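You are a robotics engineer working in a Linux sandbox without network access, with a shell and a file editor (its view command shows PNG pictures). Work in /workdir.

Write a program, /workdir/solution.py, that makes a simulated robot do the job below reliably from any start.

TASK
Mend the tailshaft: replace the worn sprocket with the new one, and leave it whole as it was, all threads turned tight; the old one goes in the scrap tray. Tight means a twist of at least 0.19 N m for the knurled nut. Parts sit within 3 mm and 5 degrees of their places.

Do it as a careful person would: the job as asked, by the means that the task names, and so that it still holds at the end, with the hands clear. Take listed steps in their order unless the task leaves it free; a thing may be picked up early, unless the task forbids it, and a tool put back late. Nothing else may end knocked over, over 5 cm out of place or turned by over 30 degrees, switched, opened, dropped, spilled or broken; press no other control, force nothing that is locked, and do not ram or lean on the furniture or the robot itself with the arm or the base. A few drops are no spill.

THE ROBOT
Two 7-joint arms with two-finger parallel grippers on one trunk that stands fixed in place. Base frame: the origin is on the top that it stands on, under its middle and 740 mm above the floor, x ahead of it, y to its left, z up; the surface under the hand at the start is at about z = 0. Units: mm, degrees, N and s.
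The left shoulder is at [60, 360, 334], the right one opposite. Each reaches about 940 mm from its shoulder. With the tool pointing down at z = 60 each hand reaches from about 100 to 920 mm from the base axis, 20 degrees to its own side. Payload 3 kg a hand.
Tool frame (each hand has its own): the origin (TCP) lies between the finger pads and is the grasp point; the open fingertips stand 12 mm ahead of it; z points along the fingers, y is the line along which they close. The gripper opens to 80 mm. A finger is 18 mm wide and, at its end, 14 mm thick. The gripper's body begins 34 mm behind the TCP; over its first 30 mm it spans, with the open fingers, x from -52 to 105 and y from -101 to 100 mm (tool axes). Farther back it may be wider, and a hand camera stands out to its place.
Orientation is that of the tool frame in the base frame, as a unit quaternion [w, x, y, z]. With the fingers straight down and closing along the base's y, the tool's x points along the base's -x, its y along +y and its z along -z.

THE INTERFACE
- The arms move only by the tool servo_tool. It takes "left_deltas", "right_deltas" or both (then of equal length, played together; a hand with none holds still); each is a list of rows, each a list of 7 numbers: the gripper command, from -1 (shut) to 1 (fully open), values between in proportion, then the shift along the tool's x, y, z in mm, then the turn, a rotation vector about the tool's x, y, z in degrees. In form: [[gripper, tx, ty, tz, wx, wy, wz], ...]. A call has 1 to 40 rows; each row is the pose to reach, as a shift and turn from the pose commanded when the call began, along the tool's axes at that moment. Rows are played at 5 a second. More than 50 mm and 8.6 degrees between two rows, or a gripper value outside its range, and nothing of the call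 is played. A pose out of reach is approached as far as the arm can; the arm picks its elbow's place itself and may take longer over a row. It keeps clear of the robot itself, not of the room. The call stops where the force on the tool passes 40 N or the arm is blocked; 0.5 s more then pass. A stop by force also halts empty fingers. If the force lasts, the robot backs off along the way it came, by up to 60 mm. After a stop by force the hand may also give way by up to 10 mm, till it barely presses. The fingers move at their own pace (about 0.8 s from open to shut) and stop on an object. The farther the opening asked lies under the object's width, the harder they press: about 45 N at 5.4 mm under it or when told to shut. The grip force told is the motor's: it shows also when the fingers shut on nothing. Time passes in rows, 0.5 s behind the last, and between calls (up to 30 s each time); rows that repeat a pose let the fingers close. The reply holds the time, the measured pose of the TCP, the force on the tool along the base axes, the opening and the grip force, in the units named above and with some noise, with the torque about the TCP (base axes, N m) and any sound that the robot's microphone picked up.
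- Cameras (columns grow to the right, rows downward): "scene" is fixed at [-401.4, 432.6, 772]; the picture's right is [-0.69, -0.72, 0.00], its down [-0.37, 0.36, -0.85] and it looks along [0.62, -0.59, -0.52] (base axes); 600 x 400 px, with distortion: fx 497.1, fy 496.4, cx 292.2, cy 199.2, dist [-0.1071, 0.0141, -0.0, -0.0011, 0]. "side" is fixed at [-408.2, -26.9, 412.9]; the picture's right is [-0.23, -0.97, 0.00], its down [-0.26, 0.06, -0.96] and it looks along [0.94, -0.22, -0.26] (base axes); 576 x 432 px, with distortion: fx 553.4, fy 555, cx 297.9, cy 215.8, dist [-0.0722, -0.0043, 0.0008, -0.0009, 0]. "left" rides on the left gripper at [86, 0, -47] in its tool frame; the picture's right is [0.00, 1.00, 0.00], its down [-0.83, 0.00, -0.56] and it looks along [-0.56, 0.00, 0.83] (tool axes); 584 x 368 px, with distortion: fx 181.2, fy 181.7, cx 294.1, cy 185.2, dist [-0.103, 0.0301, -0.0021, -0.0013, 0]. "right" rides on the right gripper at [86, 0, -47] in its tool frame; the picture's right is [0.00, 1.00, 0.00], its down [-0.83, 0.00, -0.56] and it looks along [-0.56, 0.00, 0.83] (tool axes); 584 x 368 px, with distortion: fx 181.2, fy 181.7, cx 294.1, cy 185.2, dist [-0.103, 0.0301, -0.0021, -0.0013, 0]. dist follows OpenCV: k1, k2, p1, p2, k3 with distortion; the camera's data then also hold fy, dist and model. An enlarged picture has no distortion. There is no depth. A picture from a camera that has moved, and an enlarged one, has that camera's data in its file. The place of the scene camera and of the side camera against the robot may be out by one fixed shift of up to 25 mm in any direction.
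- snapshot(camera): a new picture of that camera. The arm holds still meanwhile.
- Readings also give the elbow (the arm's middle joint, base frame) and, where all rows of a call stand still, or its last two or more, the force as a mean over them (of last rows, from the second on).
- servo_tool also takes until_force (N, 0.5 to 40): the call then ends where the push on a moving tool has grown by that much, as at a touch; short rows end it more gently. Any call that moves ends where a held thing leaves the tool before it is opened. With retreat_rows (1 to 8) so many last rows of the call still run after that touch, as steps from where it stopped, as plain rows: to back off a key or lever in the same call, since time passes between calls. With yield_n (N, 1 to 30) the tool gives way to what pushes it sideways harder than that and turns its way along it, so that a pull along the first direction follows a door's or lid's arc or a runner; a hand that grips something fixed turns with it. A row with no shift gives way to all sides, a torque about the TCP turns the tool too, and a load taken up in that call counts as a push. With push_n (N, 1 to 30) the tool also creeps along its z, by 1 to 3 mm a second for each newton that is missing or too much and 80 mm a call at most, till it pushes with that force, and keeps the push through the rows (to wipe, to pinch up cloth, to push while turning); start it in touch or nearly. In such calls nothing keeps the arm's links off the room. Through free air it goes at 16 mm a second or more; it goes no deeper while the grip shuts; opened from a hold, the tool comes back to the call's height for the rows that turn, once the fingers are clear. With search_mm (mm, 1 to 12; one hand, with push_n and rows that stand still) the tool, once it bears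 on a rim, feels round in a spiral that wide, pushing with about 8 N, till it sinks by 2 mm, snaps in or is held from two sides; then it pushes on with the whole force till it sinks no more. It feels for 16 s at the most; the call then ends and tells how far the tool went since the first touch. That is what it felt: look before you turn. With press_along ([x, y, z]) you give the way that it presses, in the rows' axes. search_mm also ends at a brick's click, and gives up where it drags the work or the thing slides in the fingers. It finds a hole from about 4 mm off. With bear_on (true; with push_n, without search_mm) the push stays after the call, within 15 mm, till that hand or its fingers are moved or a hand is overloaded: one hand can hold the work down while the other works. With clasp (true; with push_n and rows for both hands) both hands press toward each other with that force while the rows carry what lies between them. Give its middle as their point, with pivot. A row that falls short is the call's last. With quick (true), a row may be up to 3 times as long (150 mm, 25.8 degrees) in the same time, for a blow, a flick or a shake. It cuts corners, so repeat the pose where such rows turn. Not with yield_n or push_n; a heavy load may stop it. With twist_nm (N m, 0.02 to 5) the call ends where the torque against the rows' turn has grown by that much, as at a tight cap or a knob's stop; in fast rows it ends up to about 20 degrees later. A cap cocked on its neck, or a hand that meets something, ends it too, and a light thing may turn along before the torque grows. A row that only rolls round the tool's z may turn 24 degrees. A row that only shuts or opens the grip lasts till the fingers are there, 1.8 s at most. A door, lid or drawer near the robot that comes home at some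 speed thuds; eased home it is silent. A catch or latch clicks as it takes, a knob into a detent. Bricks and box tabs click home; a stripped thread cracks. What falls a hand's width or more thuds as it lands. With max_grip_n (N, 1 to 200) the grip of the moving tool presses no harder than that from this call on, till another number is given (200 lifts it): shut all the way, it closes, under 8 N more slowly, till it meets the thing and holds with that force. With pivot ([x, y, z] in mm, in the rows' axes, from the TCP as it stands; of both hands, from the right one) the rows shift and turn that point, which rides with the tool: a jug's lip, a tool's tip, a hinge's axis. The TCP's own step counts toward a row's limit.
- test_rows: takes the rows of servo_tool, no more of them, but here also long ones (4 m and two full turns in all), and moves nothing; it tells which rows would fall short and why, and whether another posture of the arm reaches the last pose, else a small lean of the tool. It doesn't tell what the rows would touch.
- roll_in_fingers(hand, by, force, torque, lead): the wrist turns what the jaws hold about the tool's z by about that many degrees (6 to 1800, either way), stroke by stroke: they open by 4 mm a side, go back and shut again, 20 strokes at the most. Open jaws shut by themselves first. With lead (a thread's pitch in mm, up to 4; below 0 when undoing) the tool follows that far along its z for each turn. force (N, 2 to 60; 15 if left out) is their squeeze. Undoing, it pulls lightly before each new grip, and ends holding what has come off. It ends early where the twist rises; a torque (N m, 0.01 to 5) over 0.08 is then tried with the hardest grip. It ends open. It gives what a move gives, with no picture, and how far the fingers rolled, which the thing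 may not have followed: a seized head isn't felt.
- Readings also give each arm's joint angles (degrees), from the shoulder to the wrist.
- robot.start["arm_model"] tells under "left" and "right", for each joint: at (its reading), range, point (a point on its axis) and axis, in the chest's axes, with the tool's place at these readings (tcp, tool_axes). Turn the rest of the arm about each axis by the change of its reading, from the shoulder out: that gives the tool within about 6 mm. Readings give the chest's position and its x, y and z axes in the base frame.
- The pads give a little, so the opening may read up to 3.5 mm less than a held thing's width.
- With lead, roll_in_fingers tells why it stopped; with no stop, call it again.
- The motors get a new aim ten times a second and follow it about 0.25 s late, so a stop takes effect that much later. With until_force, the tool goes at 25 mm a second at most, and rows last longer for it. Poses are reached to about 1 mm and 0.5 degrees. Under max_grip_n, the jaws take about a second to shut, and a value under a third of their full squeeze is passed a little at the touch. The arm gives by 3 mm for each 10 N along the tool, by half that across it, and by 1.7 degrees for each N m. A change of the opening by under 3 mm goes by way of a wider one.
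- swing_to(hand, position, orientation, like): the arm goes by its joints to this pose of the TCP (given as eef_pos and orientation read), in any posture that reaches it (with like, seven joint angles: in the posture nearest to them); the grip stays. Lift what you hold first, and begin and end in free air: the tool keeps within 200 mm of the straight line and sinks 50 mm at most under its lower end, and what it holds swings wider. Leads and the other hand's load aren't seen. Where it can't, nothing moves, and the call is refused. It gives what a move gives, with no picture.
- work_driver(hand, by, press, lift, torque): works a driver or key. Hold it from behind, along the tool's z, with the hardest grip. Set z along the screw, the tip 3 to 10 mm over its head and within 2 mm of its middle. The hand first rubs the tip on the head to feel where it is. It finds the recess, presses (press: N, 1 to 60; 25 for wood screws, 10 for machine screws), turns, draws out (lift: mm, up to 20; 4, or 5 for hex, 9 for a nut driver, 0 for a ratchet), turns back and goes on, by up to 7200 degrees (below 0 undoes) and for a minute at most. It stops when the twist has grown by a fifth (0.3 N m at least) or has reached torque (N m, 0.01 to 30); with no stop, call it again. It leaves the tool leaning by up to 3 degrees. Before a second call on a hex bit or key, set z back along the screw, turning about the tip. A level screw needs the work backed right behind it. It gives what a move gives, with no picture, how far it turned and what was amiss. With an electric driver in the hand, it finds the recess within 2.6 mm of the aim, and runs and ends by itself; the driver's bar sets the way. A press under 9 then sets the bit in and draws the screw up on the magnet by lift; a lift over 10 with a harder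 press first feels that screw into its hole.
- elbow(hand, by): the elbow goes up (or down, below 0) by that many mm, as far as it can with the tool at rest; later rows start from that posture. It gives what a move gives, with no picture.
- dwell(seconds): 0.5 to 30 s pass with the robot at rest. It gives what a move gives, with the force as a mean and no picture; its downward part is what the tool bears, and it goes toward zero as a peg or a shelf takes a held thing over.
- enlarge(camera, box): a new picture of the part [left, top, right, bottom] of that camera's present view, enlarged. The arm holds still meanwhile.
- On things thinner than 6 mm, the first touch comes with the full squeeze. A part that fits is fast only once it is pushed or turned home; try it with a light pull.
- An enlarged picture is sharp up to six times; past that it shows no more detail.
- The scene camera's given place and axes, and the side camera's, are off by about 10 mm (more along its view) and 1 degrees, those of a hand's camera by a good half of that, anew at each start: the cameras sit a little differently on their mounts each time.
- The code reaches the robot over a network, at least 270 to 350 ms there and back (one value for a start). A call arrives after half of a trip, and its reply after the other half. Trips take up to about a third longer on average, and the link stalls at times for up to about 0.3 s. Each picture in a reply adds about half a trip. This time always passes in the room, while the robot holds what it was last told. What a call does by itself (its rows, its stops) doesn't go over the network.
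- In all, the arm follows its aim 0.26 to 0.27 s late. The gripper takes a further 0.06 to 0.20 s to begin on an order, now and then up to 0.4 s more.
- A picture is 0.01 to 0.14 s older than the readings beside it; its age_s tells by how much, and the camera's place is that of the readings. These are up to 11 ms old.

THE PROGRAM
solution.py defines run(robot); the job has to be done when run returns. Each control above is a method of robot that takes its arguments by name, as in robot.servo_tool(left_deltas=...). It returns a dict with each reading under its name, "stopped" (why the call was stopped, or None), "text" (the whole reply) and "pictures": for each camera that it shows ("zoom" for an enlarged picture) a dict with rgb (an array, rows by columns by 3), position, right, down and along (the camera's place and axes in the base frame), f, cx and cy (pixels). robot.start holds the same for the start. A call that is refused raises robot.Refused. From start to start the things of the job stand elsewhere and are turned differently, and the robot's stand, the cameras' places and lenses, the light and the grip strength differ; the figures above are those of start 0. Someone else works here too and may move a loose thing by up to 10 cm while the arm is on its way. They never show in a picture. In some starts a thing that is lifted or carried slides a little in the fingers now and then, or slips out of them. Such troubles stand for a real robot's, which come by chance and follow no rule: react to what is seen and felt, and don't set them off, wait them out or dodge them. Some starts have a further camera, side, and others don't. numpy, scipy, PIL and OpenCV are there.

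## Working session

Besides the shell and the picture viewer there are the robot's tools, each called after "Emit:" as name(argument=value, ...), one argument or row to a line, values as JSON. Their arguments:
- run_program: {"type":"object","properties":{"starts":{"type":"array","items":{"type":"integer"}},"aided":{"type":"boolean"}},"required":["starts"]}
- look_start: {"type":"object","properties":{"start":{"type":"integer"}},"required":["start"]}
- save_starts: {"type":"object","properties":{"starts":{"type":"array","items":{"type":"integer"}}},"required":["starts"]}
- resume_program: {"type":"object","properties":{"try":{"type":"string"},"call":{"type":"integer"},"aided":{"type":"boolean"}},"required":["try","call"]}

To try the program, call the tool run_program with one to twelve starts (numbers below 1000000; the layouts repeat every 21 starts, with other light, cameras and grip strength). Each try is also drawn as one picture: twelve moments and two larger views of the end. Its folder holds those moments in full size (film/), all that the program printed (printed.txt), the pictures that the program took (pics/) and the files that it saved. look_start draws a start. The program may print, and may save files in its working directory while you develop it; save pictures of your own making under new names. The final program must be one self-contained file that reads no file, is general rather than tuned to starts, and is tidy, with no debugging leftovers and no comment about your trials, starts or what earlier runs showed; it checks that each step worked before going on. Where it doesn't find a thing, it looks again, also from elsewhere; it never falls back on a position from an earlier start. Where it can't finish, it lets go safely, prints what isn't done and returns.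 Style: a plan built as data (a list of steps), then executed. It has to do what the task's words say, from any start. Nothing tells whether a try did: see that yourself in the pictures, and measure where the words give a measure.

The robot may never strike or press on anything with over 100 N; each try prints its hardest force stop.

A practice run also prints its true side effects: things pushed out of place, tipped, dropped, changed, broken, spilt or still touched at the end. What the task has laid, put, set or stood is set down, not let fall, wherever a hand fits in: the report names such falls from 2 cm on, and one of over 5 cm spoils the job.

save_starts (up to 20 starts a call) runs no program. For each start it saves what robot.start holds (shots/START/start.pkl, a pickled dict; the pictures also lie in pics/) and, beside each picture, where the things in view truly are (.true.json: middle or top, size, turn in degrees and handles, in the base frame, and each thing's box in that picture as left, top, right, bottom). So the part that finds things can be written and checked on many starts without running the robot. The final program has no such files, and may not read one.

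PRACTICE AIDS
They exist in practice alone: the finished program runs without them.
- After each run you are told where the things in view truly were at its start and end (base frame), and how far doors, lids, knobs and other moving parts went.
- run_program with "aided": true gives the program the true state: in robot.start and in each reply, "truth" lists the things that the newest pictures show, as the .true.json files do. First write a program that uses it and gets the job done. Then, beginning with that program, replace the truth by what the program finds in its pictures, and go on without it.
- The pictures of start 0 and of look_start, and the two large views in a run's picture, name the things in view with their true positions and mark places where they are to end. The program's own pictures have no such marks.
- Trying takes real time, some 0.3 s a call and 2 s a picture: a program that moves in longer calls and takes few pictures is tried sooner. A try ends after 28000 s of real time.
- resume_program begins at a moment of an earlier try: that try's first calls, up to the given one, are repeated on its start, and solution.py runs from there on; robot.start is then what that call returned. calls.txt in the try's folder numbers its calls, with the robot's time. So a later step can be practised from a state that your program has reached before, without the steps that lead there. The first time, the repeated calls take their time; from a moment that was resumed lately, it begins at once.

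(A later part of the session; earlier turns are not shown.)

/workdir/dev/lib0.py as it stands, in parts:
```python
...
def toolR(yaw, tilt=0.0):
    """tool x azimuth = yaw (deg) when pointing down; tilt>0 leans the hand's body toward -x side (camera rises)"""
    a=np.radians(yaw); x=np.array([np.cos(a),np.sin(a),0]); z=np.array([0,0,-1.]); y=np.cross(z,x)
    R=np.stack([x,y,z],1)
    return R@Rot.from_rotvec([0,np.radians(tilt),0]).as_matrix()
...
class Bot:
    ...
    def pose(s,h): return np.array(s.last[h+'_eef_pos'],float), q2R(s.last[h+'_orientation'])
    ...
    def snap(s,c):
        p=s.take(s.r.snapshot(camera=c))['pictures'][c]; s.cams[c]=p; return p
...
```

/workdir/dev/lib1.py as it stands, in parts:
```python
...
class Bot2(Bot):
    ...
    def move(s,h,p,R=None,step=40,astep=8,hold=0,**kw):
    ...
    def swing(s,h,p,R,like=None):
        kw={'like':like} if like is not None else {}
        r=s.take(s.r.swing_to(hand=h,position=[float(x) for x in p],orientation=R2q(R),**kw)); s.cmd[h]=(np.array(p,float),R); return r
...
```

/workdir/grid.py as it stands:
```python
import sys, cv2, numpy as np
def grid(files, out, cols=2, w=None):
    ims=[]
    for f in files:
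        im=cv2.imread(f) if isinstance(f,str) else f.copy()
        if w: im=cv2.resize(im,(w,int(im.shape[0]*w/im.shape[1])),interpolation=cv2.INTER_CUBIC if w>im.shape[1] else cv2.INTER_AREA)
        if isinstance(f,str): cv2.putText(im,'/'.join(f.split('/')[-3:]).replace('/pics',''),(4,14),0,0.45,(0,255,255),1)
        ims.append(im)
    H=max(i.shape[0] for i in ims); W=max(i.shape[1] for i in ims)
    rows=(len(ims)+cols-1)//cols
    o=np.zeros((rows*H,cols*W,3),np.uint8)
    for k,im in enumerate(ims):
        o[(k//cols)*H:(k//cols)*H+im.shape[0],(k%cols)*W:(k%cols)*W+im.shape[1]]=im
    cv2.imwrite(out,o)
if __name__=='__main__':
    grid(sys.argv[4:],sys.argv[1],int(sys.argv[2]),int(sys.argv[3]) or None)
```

Emit:
resume_program(
  try="runs/005_start5",
  call=15,
  aided=true,
)

```text
start 5: the program crashed; ended at 283 s after 67 calls; force stops 2, the hardest at 42 N; side effects: none; picture: runs/006_start5/film.png
truly, at the start (base frame, mm): guide disc middle [215.0, -100.0, 32.0], turned -90.0 degrees; new sprocket middle [200.0, 51.0, 14.0], turned -117.0 degrees; guide disc middle [215.0, -100.0, 72.0], turned -90.0 degrees; spacer sleeve middle [215.0, -100.0, 86.0], turned -90.0 degrees; shaft bearing middle [215.0, -100.0, 100.0], turned -90.0 degrees; thrust collar middle [215.0, -100.0, 110.0], turned -90.0 degrees; knurled nut middle [215.0, -100.0, 122.0], turned -90.0 degrees; worn sprocket middle [215.0, -100.0, 52.0], turned -90.0 degrees; scrap tray top [276.0, -343.0, 4.0], turned -110.0 degrees; leaflet middle [548.0, -15.0, 133.0], turned -92.0 degrees; scrap tray middle [276.0, -343.0, 15.0], turned -110.0 degrees
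truly, at the end (base frame, mm): guide disc middle [215.0, -100.0, 32.0], turned -90.0 degrees; new sprocket middle [200.0, 51.0, 14.0], turned -117.0 degrees; guide disc middle [215.0, -100.0, 72.0], turned -90.0 degrees; spacer sleeve middle [215.0, -101.0, 86.0], turned -96.0 degrees; shaft bearing middle [215.0, -100.0, 100.0], turned -95.0 degrees; thrust collar middle [289.0, -71.0, 4.0], turned 103.0 degrees; knurled nut middle [320.0, -195.0, 8.0], turned -77.0 degrees; worn sprocket middle [215.0, -100.0, 52.0], turned -90.0 degrees; scrap tray top [276.0, -343.0, 4.0], turned -110.0 degrees; scrap tray middle [276.0, -343.0, 15.0], turned -110.0 degrees; leaflet middle [550.0, -16.0, 133.0], turned -92.0 degrees
8, 16, 22, 145, -17, 21, 51]
 up t 234.8 p [110.5 -93.2 132.1] F [0.0, -0.1, -0.2] w 0.0 gf 14.4 q [55, 7, 28, 146, -6, 28, 43]
      truth shaft bearing [215.0, -100.0, 100.0] yaw -96.0 tilt 0
   stopped: stopped in row 4 (left hand): the force on the tool passed its limit at 40 N (the readings are from after the stop); the commanded pose is now the measured one
   at t 239.1 p [235.4 -33.4  69.9] F [-1.2, 0.7, 3.5] w 0.0 gf 0.0 q [45, 14, 18, 150, -13, 17, 30]
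   stopped: stopped in row 2 (left hand): the force on the tool changed by as much as was asked; the commanded pose now lies on the row's line, as far along as the tool got
   at t 241.7 p [235.3 -33.3  69.8] F [-0.2, 2.2, 2.3] w 0.0 gf 0.1 q [46, 14, 18, 150, -13, 17, 30]
 down t 243.0 p [235.2 -33.2  69.9] F [-1.16, 1.57, 1.5] w 0.0 gf 0.0 q [46, 14, 17, 150, -14, 17, 30]
      truth shaft bearing [215.0, -100.0, 100.0] yaw -95.0 tilt 0
spacer sleeve t 252.5 p [282.2 -66.1 167.9] F [0.3, 0.3, -0.5] w 43.5 gf 0.0 q [40, 5, 22, 141, -3, 35, 19]
 grip t 255.1 p [282.2 -66.1 167.9] F [0.09, -0.09, 0.06] w 0.0 gf 0.0 q [40, 5, 22, 141, -3, 35, 19]
 up t 256.1 p [282.4 -66.1 168.8] F [0.1, -0.3, -0.5] w 0.0 gf 0.1 q [40, 5, 22, 141, -2, 35, 19]
      truth spacer sleeve [215.0, -101.0, 86.0] yaw -96.0 tilt 0
   stopped: stopped in row 9 (left hand): the force on the tool changed by as much as was asked; the commanded pose now lies on the row's line, as far along as the tool got
   at t 263.8 p [406.9  65.   14.6] F [0.2, -0.4, 0.4] w 0.0 gf 0.0 q [32, 26, 6, 142, -12, 12, 4]
 down t 265.1 p [406.9  65.   14.6] F [0.2, -0.01, 0.04] w 0.0 gf 0.1 q [32, 26, 6, 142, -12, 12, 4]
      truth spacer sleeve [215.0, -101.0, 86.0] yaw -96.0 tilt 0
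tilted t 277.0 p [ 212.8 -100.2  189.1] F [-0.8, 0.4, 0.5] w 79.4 gf 0.1 q [47, 1, 28, 144, 130, 13, 38]
guide disc t 283.1 p [214.4 -96.5  80.3] F [0.2, -0.7, 0.3] w 79.4 gf 0.1 q [49, 19, 20, 140, 151, 22, 7]
Traceback (most recent call last):
  File "solution.py", line 115, in run
    b.zoom('side',S+UP*100,60); b.zoom('scene',S+UP*100,60); b.snap(h); b.zoom(h,S+UP*z,70)
    ~~~~~~^^^^^^^^^^^^^^^^^^^^
  File "solution.py", line 49, in zoom
    p=cam or s.cams[c]; u,v=proj(p,X); H,W=p['rgb'].shape[:2]; hw=half*W/H
             ~~~~~~^^^
KeyError: 'side'
```

```bash
cd /workdir; d=$(ls -d runs/* | tail -1); echo $d; ls $d/pics/*.png | xargs -n1 basename | tr '\n' ' '
```

```text
runs/006_start5
032_left.png 033_zoom.png 038_left.png 039_zoom.png 048_left.png 049_zoom.png 052_left.png 053_zoom.png 058_left.png 059_zoom.png 067_left.png 068_zoom.png 072_left.png 073_zoom.png 077_left.png 078_zoom.png 086_left.png 087_zoom.png 091_left.png 092_zoom.png 
```

```bash
cd /workdir; d=runs/006_start5; cut -c1-200 $d/printed.txt | head -32; python3 grid.py viz/g.png 3 584 $d/pics/{032_left,033_zoom,038_left,039_zoom,048_left,049_zoom,052_left,091_left,092_zoom}.png
```

```text
 t 191.8 p [ 329.7 -190.7  133.5] F [-0.2, 0.1, -0.9] w 35.9 gf 19.4 q [96, -44, -80, 165, -66, 48, -205]
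nut down t 194.5 p [ 330.5 -189.1  114.1] F [-0.5, -0.6, -1.2] w 35.9 gf 19.8 q [99, -30, -82, 166, -60, 34, -208]
 t 202.4 p [298.6  49.7 329.7] F [0.8, -0.5, 0.2] w 79.8 gf 0.0 q [44, -28, 8, 147, 4, 61, 4]
thrust collar t 207.8 p [214.8 -99.7 119.4] F [-0.2, 0.1, -0.6] w 42.0 gf 0.1 q [50, 12, 20, 140, -9, 28, 33]
 grip t 209.7 p [214.8 -99.6 119.3] F [0.0, -0.04, 0.05] w 25.3 gf 18.0 q [50, 12, 20, 140, -9, 28, 33]
 up t 212.1 p [215.4 -99.2 164.9] F [0.3, -0.3, -0.4] w 25.3 gf 18.6 q [48, 6, 22, 140, -4, 35, 29]
      truth thrust collar [216.0, -99.0, 155.0] yaw -90.0 tilt 0
   stopped: stopped in row 3 (left hand): the force on the tool passed its limit at 42 N (the readings are from after the stop); the commanded pose is now the measured one
   at t 215.8 p [ 236.5 -102.2  118. ] F [-1.0, 0.2, 4.2] w 25.4 gf 18.4 q [48, 14, 20, 138, -10, 29, 31]
   stopped: stopped in row 2 (left hand): the force on the tool changed by as much as was asked; the commanded pose now lies on the row's line, as far along as the tool got
   at t 218.4 p [ 236.6 -102.3  118.1] F [1.3, -0.3, 1.4] w 25.4 gf 18.3 q [48, 14, 20, 138, -10, 29, 31]
 down t 219.7 p [ 236.1 -102.   118.2] F [0.99, -0.57, 2.09] w 25.4 gf 17.8 q [48, 14, 20, 139, -10, 29, 31]
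      truth thrust collar [289.0, -71.0, 4.0] yaw 103.0 tilt 0
shaft bearing t 229.3 p [111.  -92.   75.8] F [-0.5, 0.9, 0.7] w 51.6 gf 0.2 q [58, 16, 22, 145, -17, 21, 51]
 grip t 232.1 p [111.  -91.8  76. ] F [-0.19, 0.03, 0.05] w 0.0 gf 15.0 q [58, 16, 22, 145, -17, 21, 51]
 up t 234.8 p [110.5 -93.2 132.1] F [0.0, -0.1, -0.2] w 0.0 gf 14.4 q [55, 7, 28, 146, -6, 28, 43]
      truth shaft bearing [215.0, -100.0, 100.0] yaw -96.0 tilt 0
   stopped: stopped in row 4 (left hand): the force on the tool passed its limit at 40 N (the readings are from after the stop); the commanded pose is now the measured one
   at t 239.1 p [235.4 -33.4  69.9] F [-1.2, 0.7, 3.5] w 0.0 gf 0.0 q [45, 14, 18, 150, -13, 17, 30]
   stopped: stopped in row 2 (left hand): the force on the tool changed by as much as was asked; the commanded pose now lies on the row's line, as far along as the tool got
   at t 241.7 p [235.3 -33.3  69.8] F [-0.2, 2.2, 2.3] w 0.0 gf 0.1 q [46, 14, 18, 150, -13, 17, 30]
 down t 243.0 p [235.2 -33.2  69.9] F [-1.16, 1.57, 1.5] w 0.0 gf 0.0 q [46, 14, 17, 150, -14, 17, 30]
      truth shaft bearing [215.0, -100.0, 100.0] yaw -95.0 tilt 0
spacer sleeve t 252.5 p [282.2 -66.1 167.9] F [0.3, 0.3, -0.5] w 43.5 gf 0.0 q [40, 5, 22, 141, -3, 35, 19]
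 grip t 255.1 p [282.2 -66.1 167.9] F [0.09, -0.09, 0.06] w 0.0 gf 0.0 q [40, 5, 22, 141, -3, 35, 19]
 up t 256.1 p [282.4 -66.1 168.8] F [0.1, -0.3, -0.5] w 0.0 gf 0.1 q [40, 5, 22, 141, -2, 35, 19]
      truth spacer sleeve [215.0, -101.0, 86.0] yaw -96.0 tilt 0
   stopped: stopped in row 9 (left hand): the force on the tool changed by as much as was asked; the commanded pose now lies on the row's line, as far along as the tool got
   at t 263.8 p [406.9  65.   14.6] F [0.2, -0.4, 0.4] w 0.0 gf 0.0 q [32, 26, 6, 142, -12, 12, 4]
 down t 265.1 p [406.9  65.   14.6] F [0.2, -0.01, 0.04] w 0.0 gf 0.1 q [32, 26, 6, 142, -12, 12, 4]
      truth spacer sleeve [215.0, -101.0, 86.0] yaw -96.0 tilt 0
tilted t 277.0 p [ 212.8 -100.2  189.1] F [-0.8, 0.4, 0.5] w 79.4 gf 0.1 q [47, 1, 28, 144, 130, 13, 38]
```

View /workdir/viz/g.png

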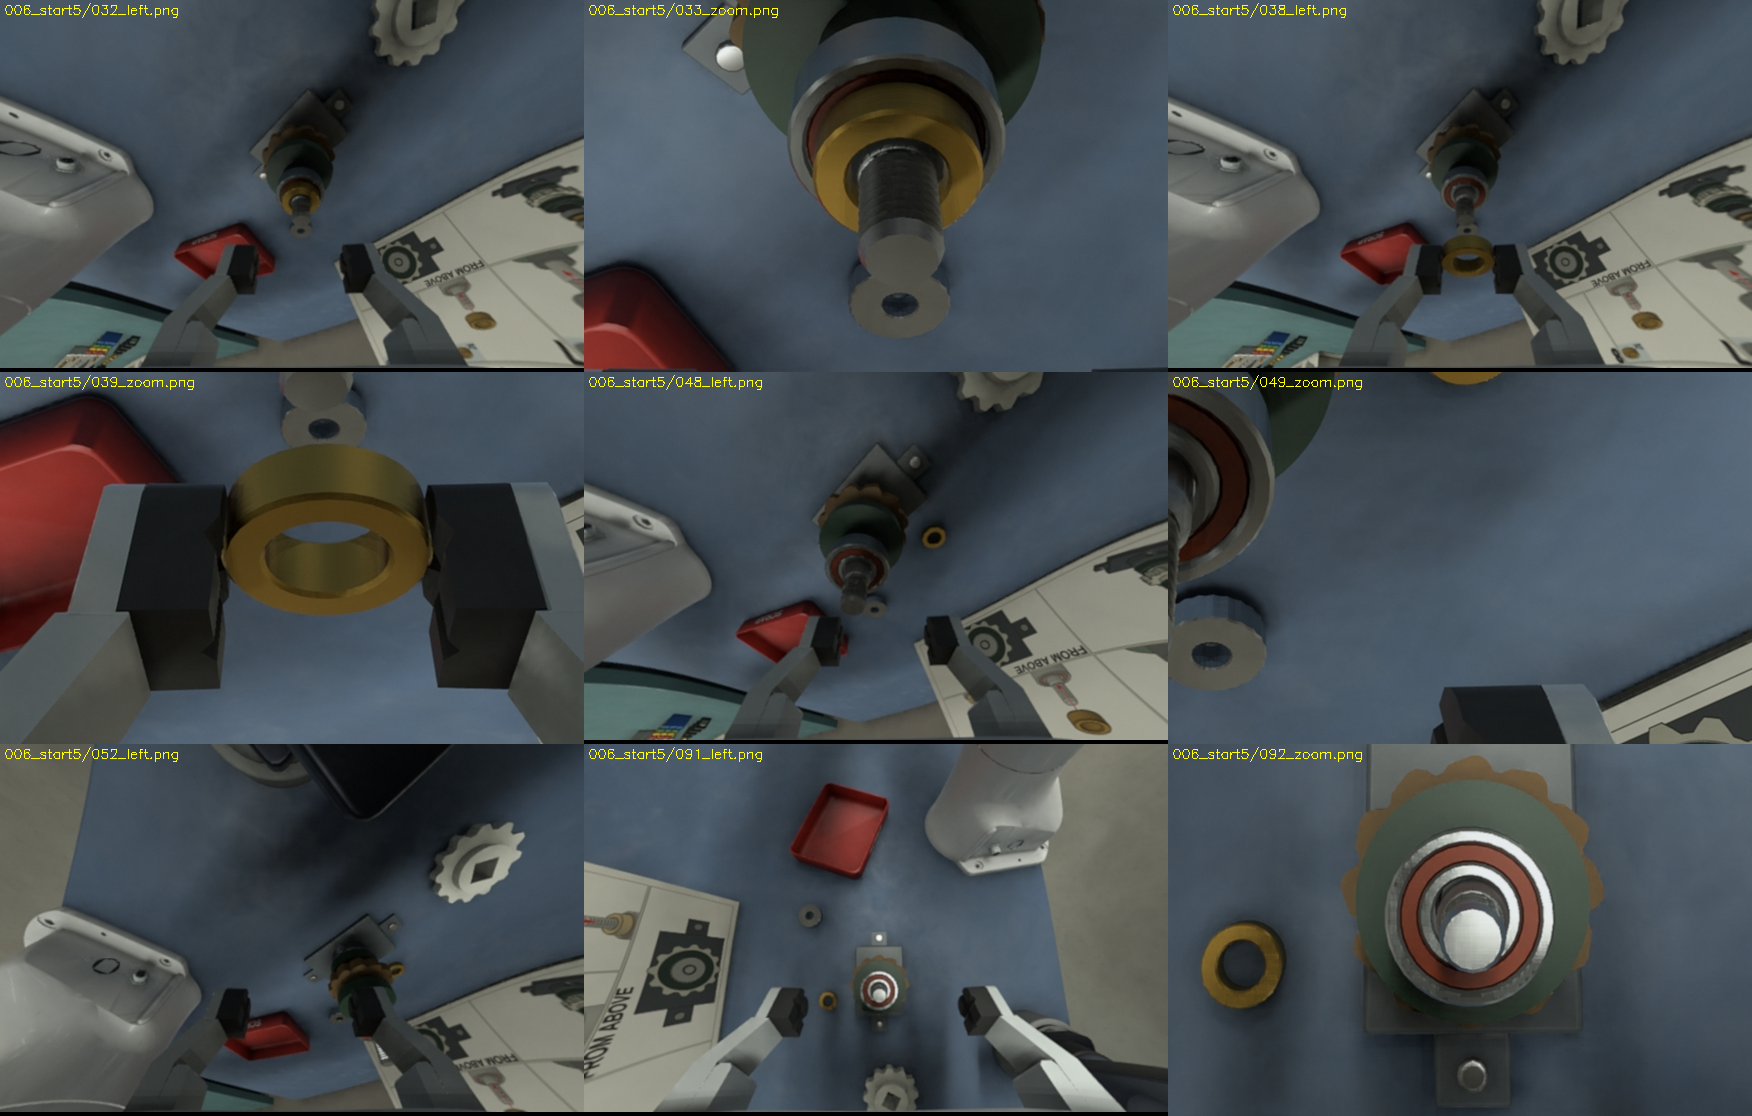

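View /workdir/runs/006_start5/film.png

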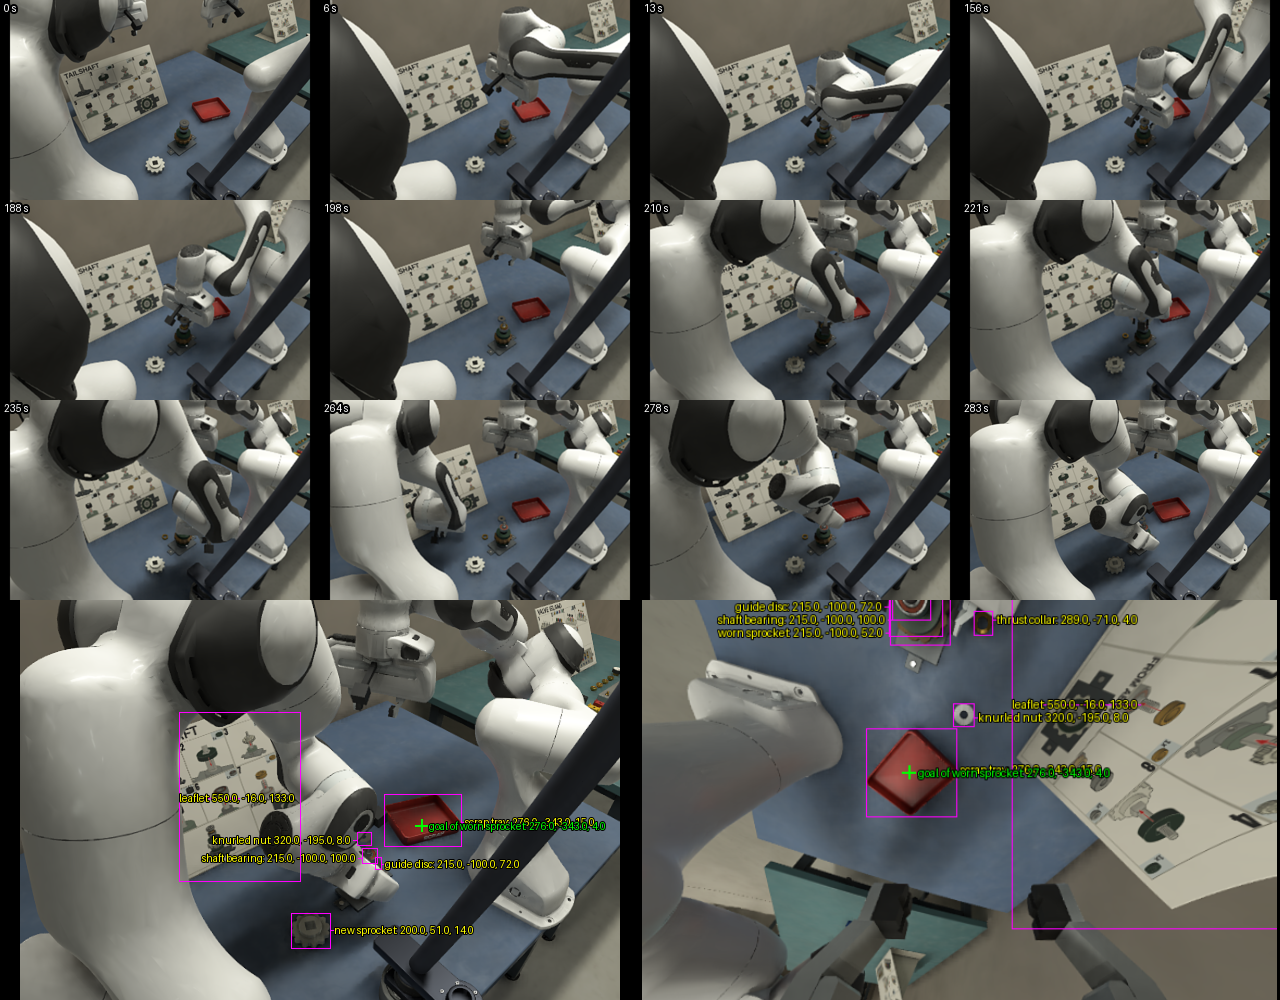

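```bash
cd /workdir; head -40 runs/006_start5/calls.txt | tr '\n' ';'
```

```text
1 3.1 s servo_tool;2 6.4 s servo_tool;3 7.9 s servo_tool;4 8.3 s snapshot;5 8.8 s enlarge;6 10.4 s servo_tool;7 13.0 s servo_tool;8 14.5 s servo_tool;9 16.2 s servo_tool;10 17.6 s dwell;11 79.4 s roll_in_fingers;12 79.8 s enlarge;13 155.5 s roll_in_fingers;14 155.8 s enlarge;15 187.7 s roll_in_fingers;16 188.8 s servo_tool;17 190.5 s servo_tool;18 191.8 s servo_tool;19 194.5 s servo_tool;20 195.9 s servo_tool;21 197.9 s servo_tool;22 199.4 s servo_tool;23 202.4 s servo_tool;24 204.7 s servo_tool;25 205.1 s snapshot;26 205.6 s enlarge;27 207.8 s servo_tool;28 209.7 s servo_tool;29 212.1 s servo_tool;30 212.4 s snapshot;31 212.9 s enlarge;32 214.3 s servo_tool;33 215.8 s servo_tool;34 217.1 s dwell;35 218.4 s servo_tool;36 219.7 s dwell;37 221.0 s servo_tool;38 222.1 s servo_tool;39 222.4 s snapshot;40 222.9 s enlarge;
```

```bash
cd /workdir; cat > dev/kin0.py <<'EOF'
J_POINT=np.array([[0,0,333],[0,0,333],[0,0,333],[82.5,0,649],[0,0,1033],[0,0,1033],[-88,0,1033.]])
J_AXIS=np.array([[0,0,1],[0,1,0],[0,0,1],[0,1,0],[0,0,1],[0,1,0],[0,0,1.]])
J_LO=np.array([-164,-99,-164,6,-164,-33,-209.]); J_HI=np.array([164,99,164,174,164,179,119.])
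TCP0=np.array([-88,0,1240.])
BASE={'left':np.array([60,360,1.]),'right':np.array([60,-360,1.])}
SIGN={'left':np.array([-1,1,-1,1,-1,1,-1.]),'right':np.ones(7)}
def fk(h,q):
    q=np.radians(np.atleast_2d(q)*SIGN[h]); n=len(q)
    R=np.tile(np.eye(3),(n,1,1)); t=np.tile(BASE[h],(n,1)); Rs=[];ts=[]
    for j in range(7):
        c,s=np.cos(q[:,j]),np.sin(q[:,j]); M=np.zeros((n,3,3))
        if j%2==0: M[:,0,0]=c;M[:,0,1]=-s;M[:,1,0]=s;M[:,1,1]=c;M[:,2,2]=1
        else: M[:,0,0]=c;M[:,0,2]=s;M[:,2,0]=-s;M[:,2,2]=c;M[:,1,1]=1
        P=R@J_POINT[j]+t; R=R@M; t=P-R@J_POINT[j]; Rs.append(R); ts.append(t)
    return np.stack(Rs,1),np.stack(ts,1)
def tool(h,q):
    Rs,ts=fk(h,q); return Rs[:,6]@TCP0+ts[:,6],Rs[:,6]
def jac(h,q):
    Rs,ts=fk(h,q); p=Rs[:,6]@TCP0+ts[:,6]
    ax=np.einsum('njab,jb->nja',Rs,J_AXIS)*SIGN[h][None,:,None]; pt=np.einsum('njab,jb->nja',Rs,J_POINT)+ts
    return p,Rs[:,6],np.concatenate([np.cross(ax,p[:,None]-pt)/1000,ax],2).transpose(0,2,1)
def ik(h,q,p,R,it=30,lam=1e-4):
    q=np.atleast_2d(q).astype(float).copy()
    for _ in range(it):
        p1,R1,J=jac(h,q); e=np.concatenate([(p-p1)/1000,Rot.from_matrix(R@R1.transpose(0,2,1)).as_rotvec()],1)
        dq=np.degrees((J.transpose(0,2,1)@np.linalg.solve(J@J.transpose(0,2,1)+lam*np.eye(6),e[...,None]))[...,0])
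        dq*=np.minimum(1,15/np.maximum(np.abs(dq).max(1,keepdims=True),1e-9))
        q=np.clip(q+dq,J_LO,J_HI)
    p1,R1=tool(h,q)
    return q,np.linalg.norm(p-p1,axis=1)+np.degrees(Rot.from_matrix(R@R1.transpose(0,2,1)).magnitude())
def best_ik(h,p,R,n=200,seed=0):
    q,e=ik(h,np.random.default_rng(seed).uniform(J_LO*.7,J_HI*.9,(n,7)),np.asarray(p,float),R,60)
    q=q[e<0.5]
    if not len(q): return None
    u=(q-(J_LO+J_HI)/2)/(J_HI-J_LO)*2
    return q[np.argmin((u**4).sum(1)+0.5*u[:,2]**2)]
EOF
cat >> dev/lib1.py <<'EOF'
    def extra(s,r):
        for l in r['text'].split('\n'):
            if not l.startswith(('t:','left_','right_','chest')) and 'joints allow' not in l: print('    |',l)
    def take(s,r):
        Bot.take(s,r)
        if 'left_eef_pos' in r and r is not s.r.start: s.extra(r)
        return r
EOF
cat > dev/e4.py <<'EOF'
def run(robot):
    b=Bot2(robot); log=[]
    def q(h): return np.array(b.last[h+'_joint angles'])
    def sw(h,p,R,like=None):
        if like is None: like=best_ik(h,p,R)
        t=b.last['t']; q0=q(h)
        try: b.swing(h,p,R,[float(x) for x in like])
        except robot.Refused as e: print('refused',e); return
        print('swing',h,p,'dt %.1f'%(b.last['t']-t),'maxdq %.0f'%np.abs(q(h)-q0).max(),'like',like.round(),'got',q(h).round(),'err',b.pose(h)[0]-p)
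    def mv(h,p,R=None,**kw):
        p0,R0=b.cmd[h]; qq=q(h); q0=qq; t=b.last['t']
        rows=b.rows(h,p,R0 if R is None else R,5,2)
        for r in rows: qq,e=ik(h,qq,p0+R0@np.array(r[1:4]),R0@Rot.from_rotvec(np.radians(r[4:])).as_matrix(),3)
        b.move(h,p,R,**kw)
        print('move',h,p,'dt %.1f'%(b.last['t']-t),'pred',qq[0].round(),'got',q(h).round(),'err',b.pose(h)[0]-p, 'fkerr',tool(h,q(h))[0][0]-b.pose(h)[0])
        log.append((h,q0,p0,R0,p,b.cmd[h][1],q(h)))
    sw('right',[300,-620,400],toolR(135))
    h='left'
    sw(h,[300,100,350],toolR(180))
    mv(h,[215,-100,350]); mv(h,[215,-100,180]); mv(h,[215,-100,180],toolR(100)); mv(h,[215,-100,180],toolR(220)); mv(h,[215,-100,350])
    for az in (-90,-45,0,45,90,180,225):
        if best_ik(h,[215,-100,330],toolR(az,45)) is None: print('no ik',az); continue
        sw(h,[215,-100,330],toolR(az,45)); mv(h,[215,-100,200]); b.snap(h); mv(h,[215,-100,330])
    sw(h,[300,620,400],toolR(225))
    h='right'
    for p,R in (([40,-190,330],toolR(-80,45)),([-80,-208,330],toolR(-45,45)),([131,11,330],toolR(120,45)),([131,11,330],toolR(180,45))):
        sw(h,p,R); b.snap(h); mv(h,[p[0],p[1],60]); mv(h,p)
    sw(h,[250,-100,330],toolR(180))
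    for z in (20,60,100,150,250,350,450,550):
        for yaw in (180,0):
            p0,R0=b.cmd[h]; rows=[]
            for p,R in (([300,0,z],toolR(180)),([300,0,z],toolR(yaw if yaw else 90)),([-200,0,z],toolR(yaw if yaw else 90))):
                rows.append([1,*map(float,R0.T@(np.array(p)-p0)),*map(float,np.degrees(Rot.from_matrix(R0.T@R).as_rotvec()))])
            print(z,yaw,robot.test_rows(right_deltas=rows)['text'][:150])
    pickle.dump(log,open('ctl.pkl','wb'))
EOF
cat dev/lib0.py dev/lib1.py dev/kin0.py dev/e4.py > solution.py; python3 -c "
exec(open('solution.py').read())
print(tool('left',[35.8, 2.72, 5.62, 113.68, -0.3, 63.61, 41.54]),tool('right',[-21.63, -27.18, 1.15, 149.81, 0.63, 57.35, -20.93]))
import time; t=time.time(); print(best_ik('right',[40,-190,330],toolR(-80,45)),time.time()-t)
"
```

```text
(array([[485.01, -13.8 , 342.  ]]), array([[[-1.,  0.,  0.],
        [ 0.,  1., -0.],
        [-0., -0., -1.]]])) (array([[ 420.77, -494.42,  308.21]]), array([[[-1.,  0.,  0.],
        [ 0.,  1., -0.],
        [-0., -0., -1.]]]))
[ 68.69 -41.81  27.02 153.48   5.55 109.27 -17.95] 0.04801678657531738
```

Emit:
run_program(
  starts=[7],
  aided=true,
)

```text
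start 7: the program ran to its end; ended at 112 s after 70 calls; force stops 1, the hardest at 40 N; side effects: none; picture: runs/007_start7/film.png
truly, at the start (base frame, mm): guide disc middle [215.0, 100.0, 32.0], turned -90.0 degrees; new sprocket middle [107.0, 202.0, 14.0], turned -5.0 degrees; guide disc middle [215.0, 100.0, 72.0], turned -90.0 degrees; spacer sleeve middle [215.0, 100.0, 86.0], turned -90.0 degrees; shaft bearing middle [215.0, 100.0, 100.0], turned -90.0 degrees; thrust collar middle [215.0, 100.0, 110.0], turned -90.0 degrees; knurled nut middle [215.0, 100.0, 122.0], turned -90.0 degrees; worn sprocket middle [215.0, 100.0, 52.0], turned -90.0 degrees; scrap tray top [207.0, -126.0, 4.0], turned -57.0 degrees; leaflet middle [605.0, 53.0, 133.0], turned -79.0 degrees
truly, at the end (base frame, mm): guide disc middle [215.0, 100.0, 32.0], turned -90.0 degrees; new sprocket middle [107.0, 202.0, 14.0], turned -5.0 degrees; guide disc middle [215.0, 100.0, 72.0], turned -90.0 degrees; spacer sleeve middle [215.0, 100.0, 86.0], turned -90.0 degrees; shaft bearing middle [215.0, 100.0, 100.0], turned -90.0 degrees; thrust collar middle [215.0, 100.0, 110.0], turned -90.0 degrees; knurled nut middle [215.0, 100.0, 122.0], turned -90.0 degrees; worn sprocket middle [215.0, 100.0, 52.0], turned -90.0 degrees; scrap tray top [207.0, -126.0, 4.0], turned -57.0 degrees; scrap tray middle [207.0, -126.0, 15.0], turned -57.0 degrees
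fall short: row 3 (row 3: the arm would meet the robot's body; short by 344.0 mm and 0.0 degrees; another posture of the arm reaches 
20 0 right hand would fall short: row 3 (row 3: the arm would meet the robot's body; short by 354.0 mm and 0.0 degrees; another posture of the arm reaches 
60 180 right hand would fall short: row 3 (row 3: the arm would meet the robot's body; short by 324.0 mm and 0.0 degrees; another posture of the arm reaches 
60 0 right hand would fall short: row 3 (row 3: the arm would meet the robot's body; short by 359.0 mm and 0.0 degrees; another posture of the arm reaches 
100 180 right hand would fall short: row 3 (row 3: the arm would meet the robot's body; short by 315.0 mm and 0.0 degrees; another posture of the arm reaches 
100 0 right hand would fall short: row 3 (row 3: joint 1, 7 at its end (1 is at the shoulder); short by 377.0 mm and 0.0 degrees; another posture of the arm
150 180 right hand would fall short: row 3 (row 3: the arm would meet the robot's body; short by 319.0 mm and 0.0 degrees; another posture of the arm reaches 
150 0 right hand would fall short: row 3 (row 3: the arm would meet the robot's body; short by 374.0 mm and 0.0 degrees; another posture of the arm reaches 
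250 180 right hand would fall short: row 3 (row 3: the arm would meet the robot's body; short by 280.0 mm and 0.0 degrees; another posture of the arm reaches 
250 0 right hand would fall short: row 3 (row 3: the arm would meet the robot's body; short by 367.0 mm and 0.0 degrees; another posture of the arm reaches 
350 180 right hand would fall short: row 3 (row 3: the arm would meet the robot's body; short by 259.0 mm and 0.0 degrees; another posture of the arm reaches 
350 0 right hand would fall short: row 3 (row 3: the arm would meet the robot's body; short by 354.0 mm and 0.0 degrees; no clear posture reaches the last p
450 180 right hand would fall short: row 3 (row 3: the arm would meet the robot's body; short by 251.0 mm and 0.0 degrees; another posture of the arm reaches 
450 0 right hand would fall short: row 3 (row 3: the arm would meet the robot's body; short by 338.0 mm and 0.0 degrees; no clear posture reaches the last p
550 180 right hand would fall short: row 3 (row 3: the arm would meet the robot's body; short by 226.0 mm and 0.0 degrees; no clear posture reaches the last p
550 0 right hand would fall short: row 3 (row 3: the arm would meet the robot's body; short by 316.0 mm and 0.0 degrees; no clear posture reaches the last p
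```

```bash
cd /workdir; d=$(ls -d runs/* | tail -1); echo $d; ls $d; cut -c1-250 $d/printed.txt | head -40
```

```text
runs/007_start7
calls.txt
ctl.pkl
film
film.png
pics
printed.txt
solution.py
swing right [300, -620, 400] dt 3.0 maxdq 71 like [-41. -37.  -5. 144.  -3.  74.   1.] got [-40. -37.  -6. 144.  -4.  74.   1.] err [-0.5 -0.7 -0.2]
swing left [300, 100, 350] dt 2.0 maxdq 30 like [ 13. -42.  30. 149.  21.  70.  29.] got [ 14. -41.  30. 149.  20.  70.  29.] err [-0.3 -0.3 -0.4]
move left [215, -100, 350] dt 2.1 pred [ 10. -21.  56. 128.  19.  66.  56.] got [ 12. -21.  55. 128.  19.  66.  57.] err [-1.3 -0.4  0. ] fkerr [0.48 0.06 0.4 ]
move left [215, -100, 180] dt 1.9 pred [  5.   8.  66. 139. -13.  38.  80.] got [  2.   8.  69. 140. -13.  38.  81.] err [-2.7  2.   1.1] fkerr [ 0.2  -0.07  0.14]
move left [215, -100, 180] dt 2.9 pred [-10.  22.  80. 138. -33.  43.  15.] got [-10.  22.  80. 138. -33.  43.  15.] err [ 0.5  0.1 -0.4] fkerr [-0.    0.26 -0.12]
move left [215, -100, 180] dt 4.2 pred [  9.   7.  62. 140. -11.  37. 119.] got [ 10.   7.  61. 139. -10.  38. 118.] err [ 0.4 -0.6  1. ] fkerr [0.7  0.11 0.29]
move left [215, -100, 350] dt 1.9 pred [ 14. -20.  53. 128.  17.  65.  98.] got [ 13. -20.  54. 128.  18.  65.  97.] err [ 0.5 -0.7  0.5] fkerr [-0.02  0.25 -0.65]
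swing left [215, -100, 330] dt 2.8 maxdq 68 like [ 30. -28.  43. 150.  85.  28.  95.] got [ 31. -27.  42. 150.  85.  27.  94.] err [0.1 0.1 0.1]
move left [215, -100, 200] dt 1.7 pred [ 24.  -2.  51. 145. 125.  14.  45.] got [ 24.  -2.  51. 145. 125.  14.  44.] err [0.3 0.6 0.4] fkerr [ 0.22  0.41 -0.42]
move left [215, -100, 330] dt 2.3 pred [ 31. -27.  42. 150.  85.  27.  95.] got [ 32. -27.  41. 150.  84.  27.  95.] err [ 0.7 -0.2  1.8] fkerr [ 0.07 -0.21  0.5 ]
swing left [215, -100, 330] dt 5.6 maxdq 191 like [ 69. -21.  -0. 151. -68.  18. -95.] got [ 67. -21.   2. 152. -68.  17. -95.] err [ 0.4  0.  -0.2]
move left [215, -100, 200] dt 1.8 pred [  63.   -2.    6.  147. -112.   18.  -49.] got [  61.   -2.    8.  147. -112.   18.  -49.] err [-1.3 -0.5  1.5] fkerr [-0.56 -0.44  0.49]
move left [215, -100, 330] dt 2.2 pred [ 65. -21.   4. 152. -67.  17. -96.] got [ 66. -21.   3. 152. -67.  17. -96.] err [ 1.1  1.3 -0.8] fkerr [ 0.07 -0.13  0.33]
swing left [215, -100, 330] dt 2.2 maxdq 41 like [ 57. -12.  27. 137. -48.  58. -69.] got [ 56. -13.  27. 138. -48.  58. -69.] err [0.1 0.  0.2]
move left [215, -100, 200] dt 1.7 pred [ 55.   4.  28. 140. -65.  53. -49.] got [ 54.   4.  29. 140. -65.  53. -48.] err [-1.6 -0.9  0.3] fkerr [-0.56  0.17 -0.33]
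move left [215, -100, 330] dt 2.3 pred [ 55. -13.  28. 137. -48.  58. -69.] got [ 55. -13.  28. 138. -47.  58. -70.] err [0.4 0.5 1.8] fkerr [-0.49 -0.12  0.04]
swing left [215, -100, 330] dt 2.1 maxdq 37 like [ 58.   7.  28. 113. -35.  94. -40.] got [ 54.   7.  32. 113. -36.  95. -40.] err [ 0.3 -0.1  0.1]
    | left hand out of reach, approached as far as the arm can: row 2 (row 2: the arm would meet the other arm; short by 15.0 mm and 0.0 degrees)
move left [215, -100, 200] dt 1.3 pred [ 55.  19.  31. 118. -41.  84. -29.] got [ 57.  11.  29. 116. -37.  90. -36.] err [-0.4  1.1 78.7] fkerr [-0.75  0.05 -0.15]
    | left hand out of reach, approached as far as the arm can: row 4 (row 4: the arm would meet the other arm; short by 19.0 mm and 0.0 degrees)
move left [215, -100, 330] dt 2.2 pred [ 57.   7.  29. 113. -35.  94. -40.] got [ 57.   4.  30. 108. -34. 101. -45.] err [ 1.2  1.1 61.6] fkerr [-0.03  0.12 -0.45]
swing left [215, -100, 330] dt 2.0 maxdq 36 like [ 60.  19.  19.  94. -14. 112. -10.] got [ 58.  19.  21.  94. -14. 113.  -9.] err [ 0.1 -0.3  0.4]
move left [215, -100, 200] dt 2.4 pred [ 58.  27.  20. 103. -16.  97.  -5.] got [ 40.  33.  42. 102. -25. 101.   2.] err [-0.9 -0.9  0.5] fkerr [ 0.12  0.13 -0.27]
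move left [215, -100, 330] dt 2.3 pred [ 38.  24.  45.  94. -20. 115.  -3.] got [ 39.  24.  44.  94. -20. 115.  -3.] err [-0.9 -0.7  0.3] fkerr [-0.02 -0.03  0.2 ]
swing left [215, -100, 330] dt 2.5 maxdq 56 like [ 47.   3.  10. 117.  36.  88.  46.] got [ 44.   3.  14. 117.  36.  88.  47.] err [ 0.3 -0.3  0.2]
move left [215, -100, 200] dt 1.7 pred [ 45.  14.  14. 123.  36.  73.  39.] got [ 44.  14.  14. 124.  36.  73.  39.] err [-0.3  1.1 -1.8] fkerr [ 0.07 -0.04  0.1 ]
move left [215, -100, 330] dt 2.3 pred [ 43.   3.  14. 117.  36.  88.  47.] got [ 42.   3.  15. 118.  36.  88.  47.] err [-1.9 -1.   0.2] fkerr [-0.28  0.19 -0.16]
swing left [215, -100, 330] dt 1.8 maxdq 26 like [ 31. -15.  26. 139.  61.  61.  67.] got [ 31. -15.  26. 140.  62.  61.  67.] err [-0.2  0.  -0.4]
move left [215, -100, 200] dt 1.7 pred [ 33.   2.  29. 143.  69.  46.  51.] got [ 33.   2.  29. 143.  69.  46.  51.] err [-0.2 -0.3 -1.3] fkerr [-0.18  0.27  0.13]
move left [215, -100, 330] dt 2.3 pred [ 31. -15.  26. 139.  61.  61.  67.] got [ 31. -15.  26. 140.  62.  61.  67.] err [-1.5 -0.1  0.5] fkerr [-0.35 -0.14 -0.34]
swing left [300, 620, 400] dt 3.3 maxdq 72 like [-41. -37.  -5. 144.  -3.  74.   1.] got [-40. -38.  -6. 144.  -4.  74.   1.] err [-0.6  0.3 -0.3]
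swing right [40, -190, 330] dt 4.2 maxdq 109 like [ 69. -42.  27. 153.   6. 109. -18.] got [ 68. -42.  27. 154.   6. 109. -18.] err [-0.5 -0.3  0.1]
    | right hand out of reach, approached as far as the arm can: row 6 (row 6: the arm would meet the robot's body; short by 36.0 mm and 0.0 degrees)
move right [40, -190, 60] dt 2.7 pred [ 59.   9.  36. 165.  -9.  53.   5.] got [ 62. -13.  38. 166.   6.  70.  -8.] err [ 2.3  0.4 75. ] fkerr [-0.34 -0.14  0.22]
move right [40, -190, 330] dt 2.3 pred [ 66. -43.  29. 153.   6. 109. -19.] got [ 67. -44.  25. 144.   3. 120. -21.] err [ 2.   0.2 74. ] fkerr [-0.18  0.08  0.27]
swing right [-80, -208, 330] dt 3.4 maxdq 19 like [ 84. -43.  45. 148.  11. 109. -27.] got [ 84. -42.  44. 148.  11. 109. -26.] err [-0.1  0.   0.2]
move right [-80, -208, 60] dt 3.0 pred [ 70.  21.  56. 158. -23.  60.  17.] got [ 71.  21.  55. 158. -22.  60.  17.] err [-0.4 -0.8 -0.5] fkerr [-0.4   0.42  0.06]
move right [-80, -208, 330] dt 2.4 pred [ 84. -43.  45. 148.  11. 109. -27.] got [ 84. -43.  44. 148.  11. 109. -26.] err [-0.2  0.4  0.3] fkerr [ 0.02 -0.   -0.11]
swing right [131, 11, 330] dt 3.6 maxdq 106 like [ 37. -48.  29. 164.  76.  60.  80.] got [ 38. -48.  29. 164.  75.  60.  80.] err [ 0.6 -0.2  0.4]
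move right [131, 11, 60] dt 2.9 pred [ 30.  16.  39. 155. 122.  30.   7.] got [ 31.  16.  39. 156. 122.  30.   6.] err [-0.3 -0.9 -0.7] fkerr [-0.09  0.52  0.04]
```

```bash
cd /workdir; d=runs/007_start7; cut -c1-250 $d/printed.txt | sed -n 41,50p; ls $d/pics/*.png | xargs -n1 basename | tr '\n' ' '; python3 grid.py viz/g.png 3 584 $(ls $d/pics/*.png | grep -v 000_ | tail -9)
```

```text
move right [131, 11, 330] dt 2.5 pred [ 37. -48.  29. 164.  76.  60.  80.] got [ 38. -49.  29. 164.  75.  60.  80.] err [-0.9 -0.9  0.5] fkerr [ 0.02  0.08 -0.23]
swing right [131, 11, 330] dt 2.0 maxdq 38 like [ 30. -19.  28. 139.  44.  90.  42.] got [ 31. -19.  27. 139.  44.  90.  42.] err [0.1 0.1 0.3]
    | stops so far: 1, the hardest at 40 N
    | stopped in row 7 (right hand): the force on the tool passed its limit at 40 N (the readings are from after the stop); the commanded pose is now the measured one
   stopped: stopped in row 7 (right hand): the force on the tool passed its limit at 40 N (the readings are from after the stop); the commanded pose is now the measured one
   at t 100.5 p [131.3   9.8  88.8] F [-0.7, 0.2, 0.8] w 80.1 gf 0.1 q [33, 16, 31, 146, 42, 51, 28]
    | stops so far: 1, the hardest at 40 N
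move right [131, 11, 60] dt 4.4 pred [ 34.  22.  30. 145.  41.  47.  27.] got [ 33.  16.  31. 146.  42.  51.  28.] err [ 0.3 -1.2 28.9] fkerr [0.58 0.13 0.24]
    | stops so far: 1, the hardest at 40 N
move right [131, 11, 330] dt 2.4 pred [ 30. -19.  28. 139.  44.  90.  41.] got [ 30. -19.  28. 139.  44.  90.  42.] err [0.2 1.  0.4] fkerr [-0.55 -0.39 -0.33]
000_left.png 000_right.png 000_scene.png 000_side.png 013_left.png 019_left.png 024_left.png 029_left.png 034_left.png 039_left.png 044_left.png 049_right.png 055_right.png 060_right.png 065_right.png 
```

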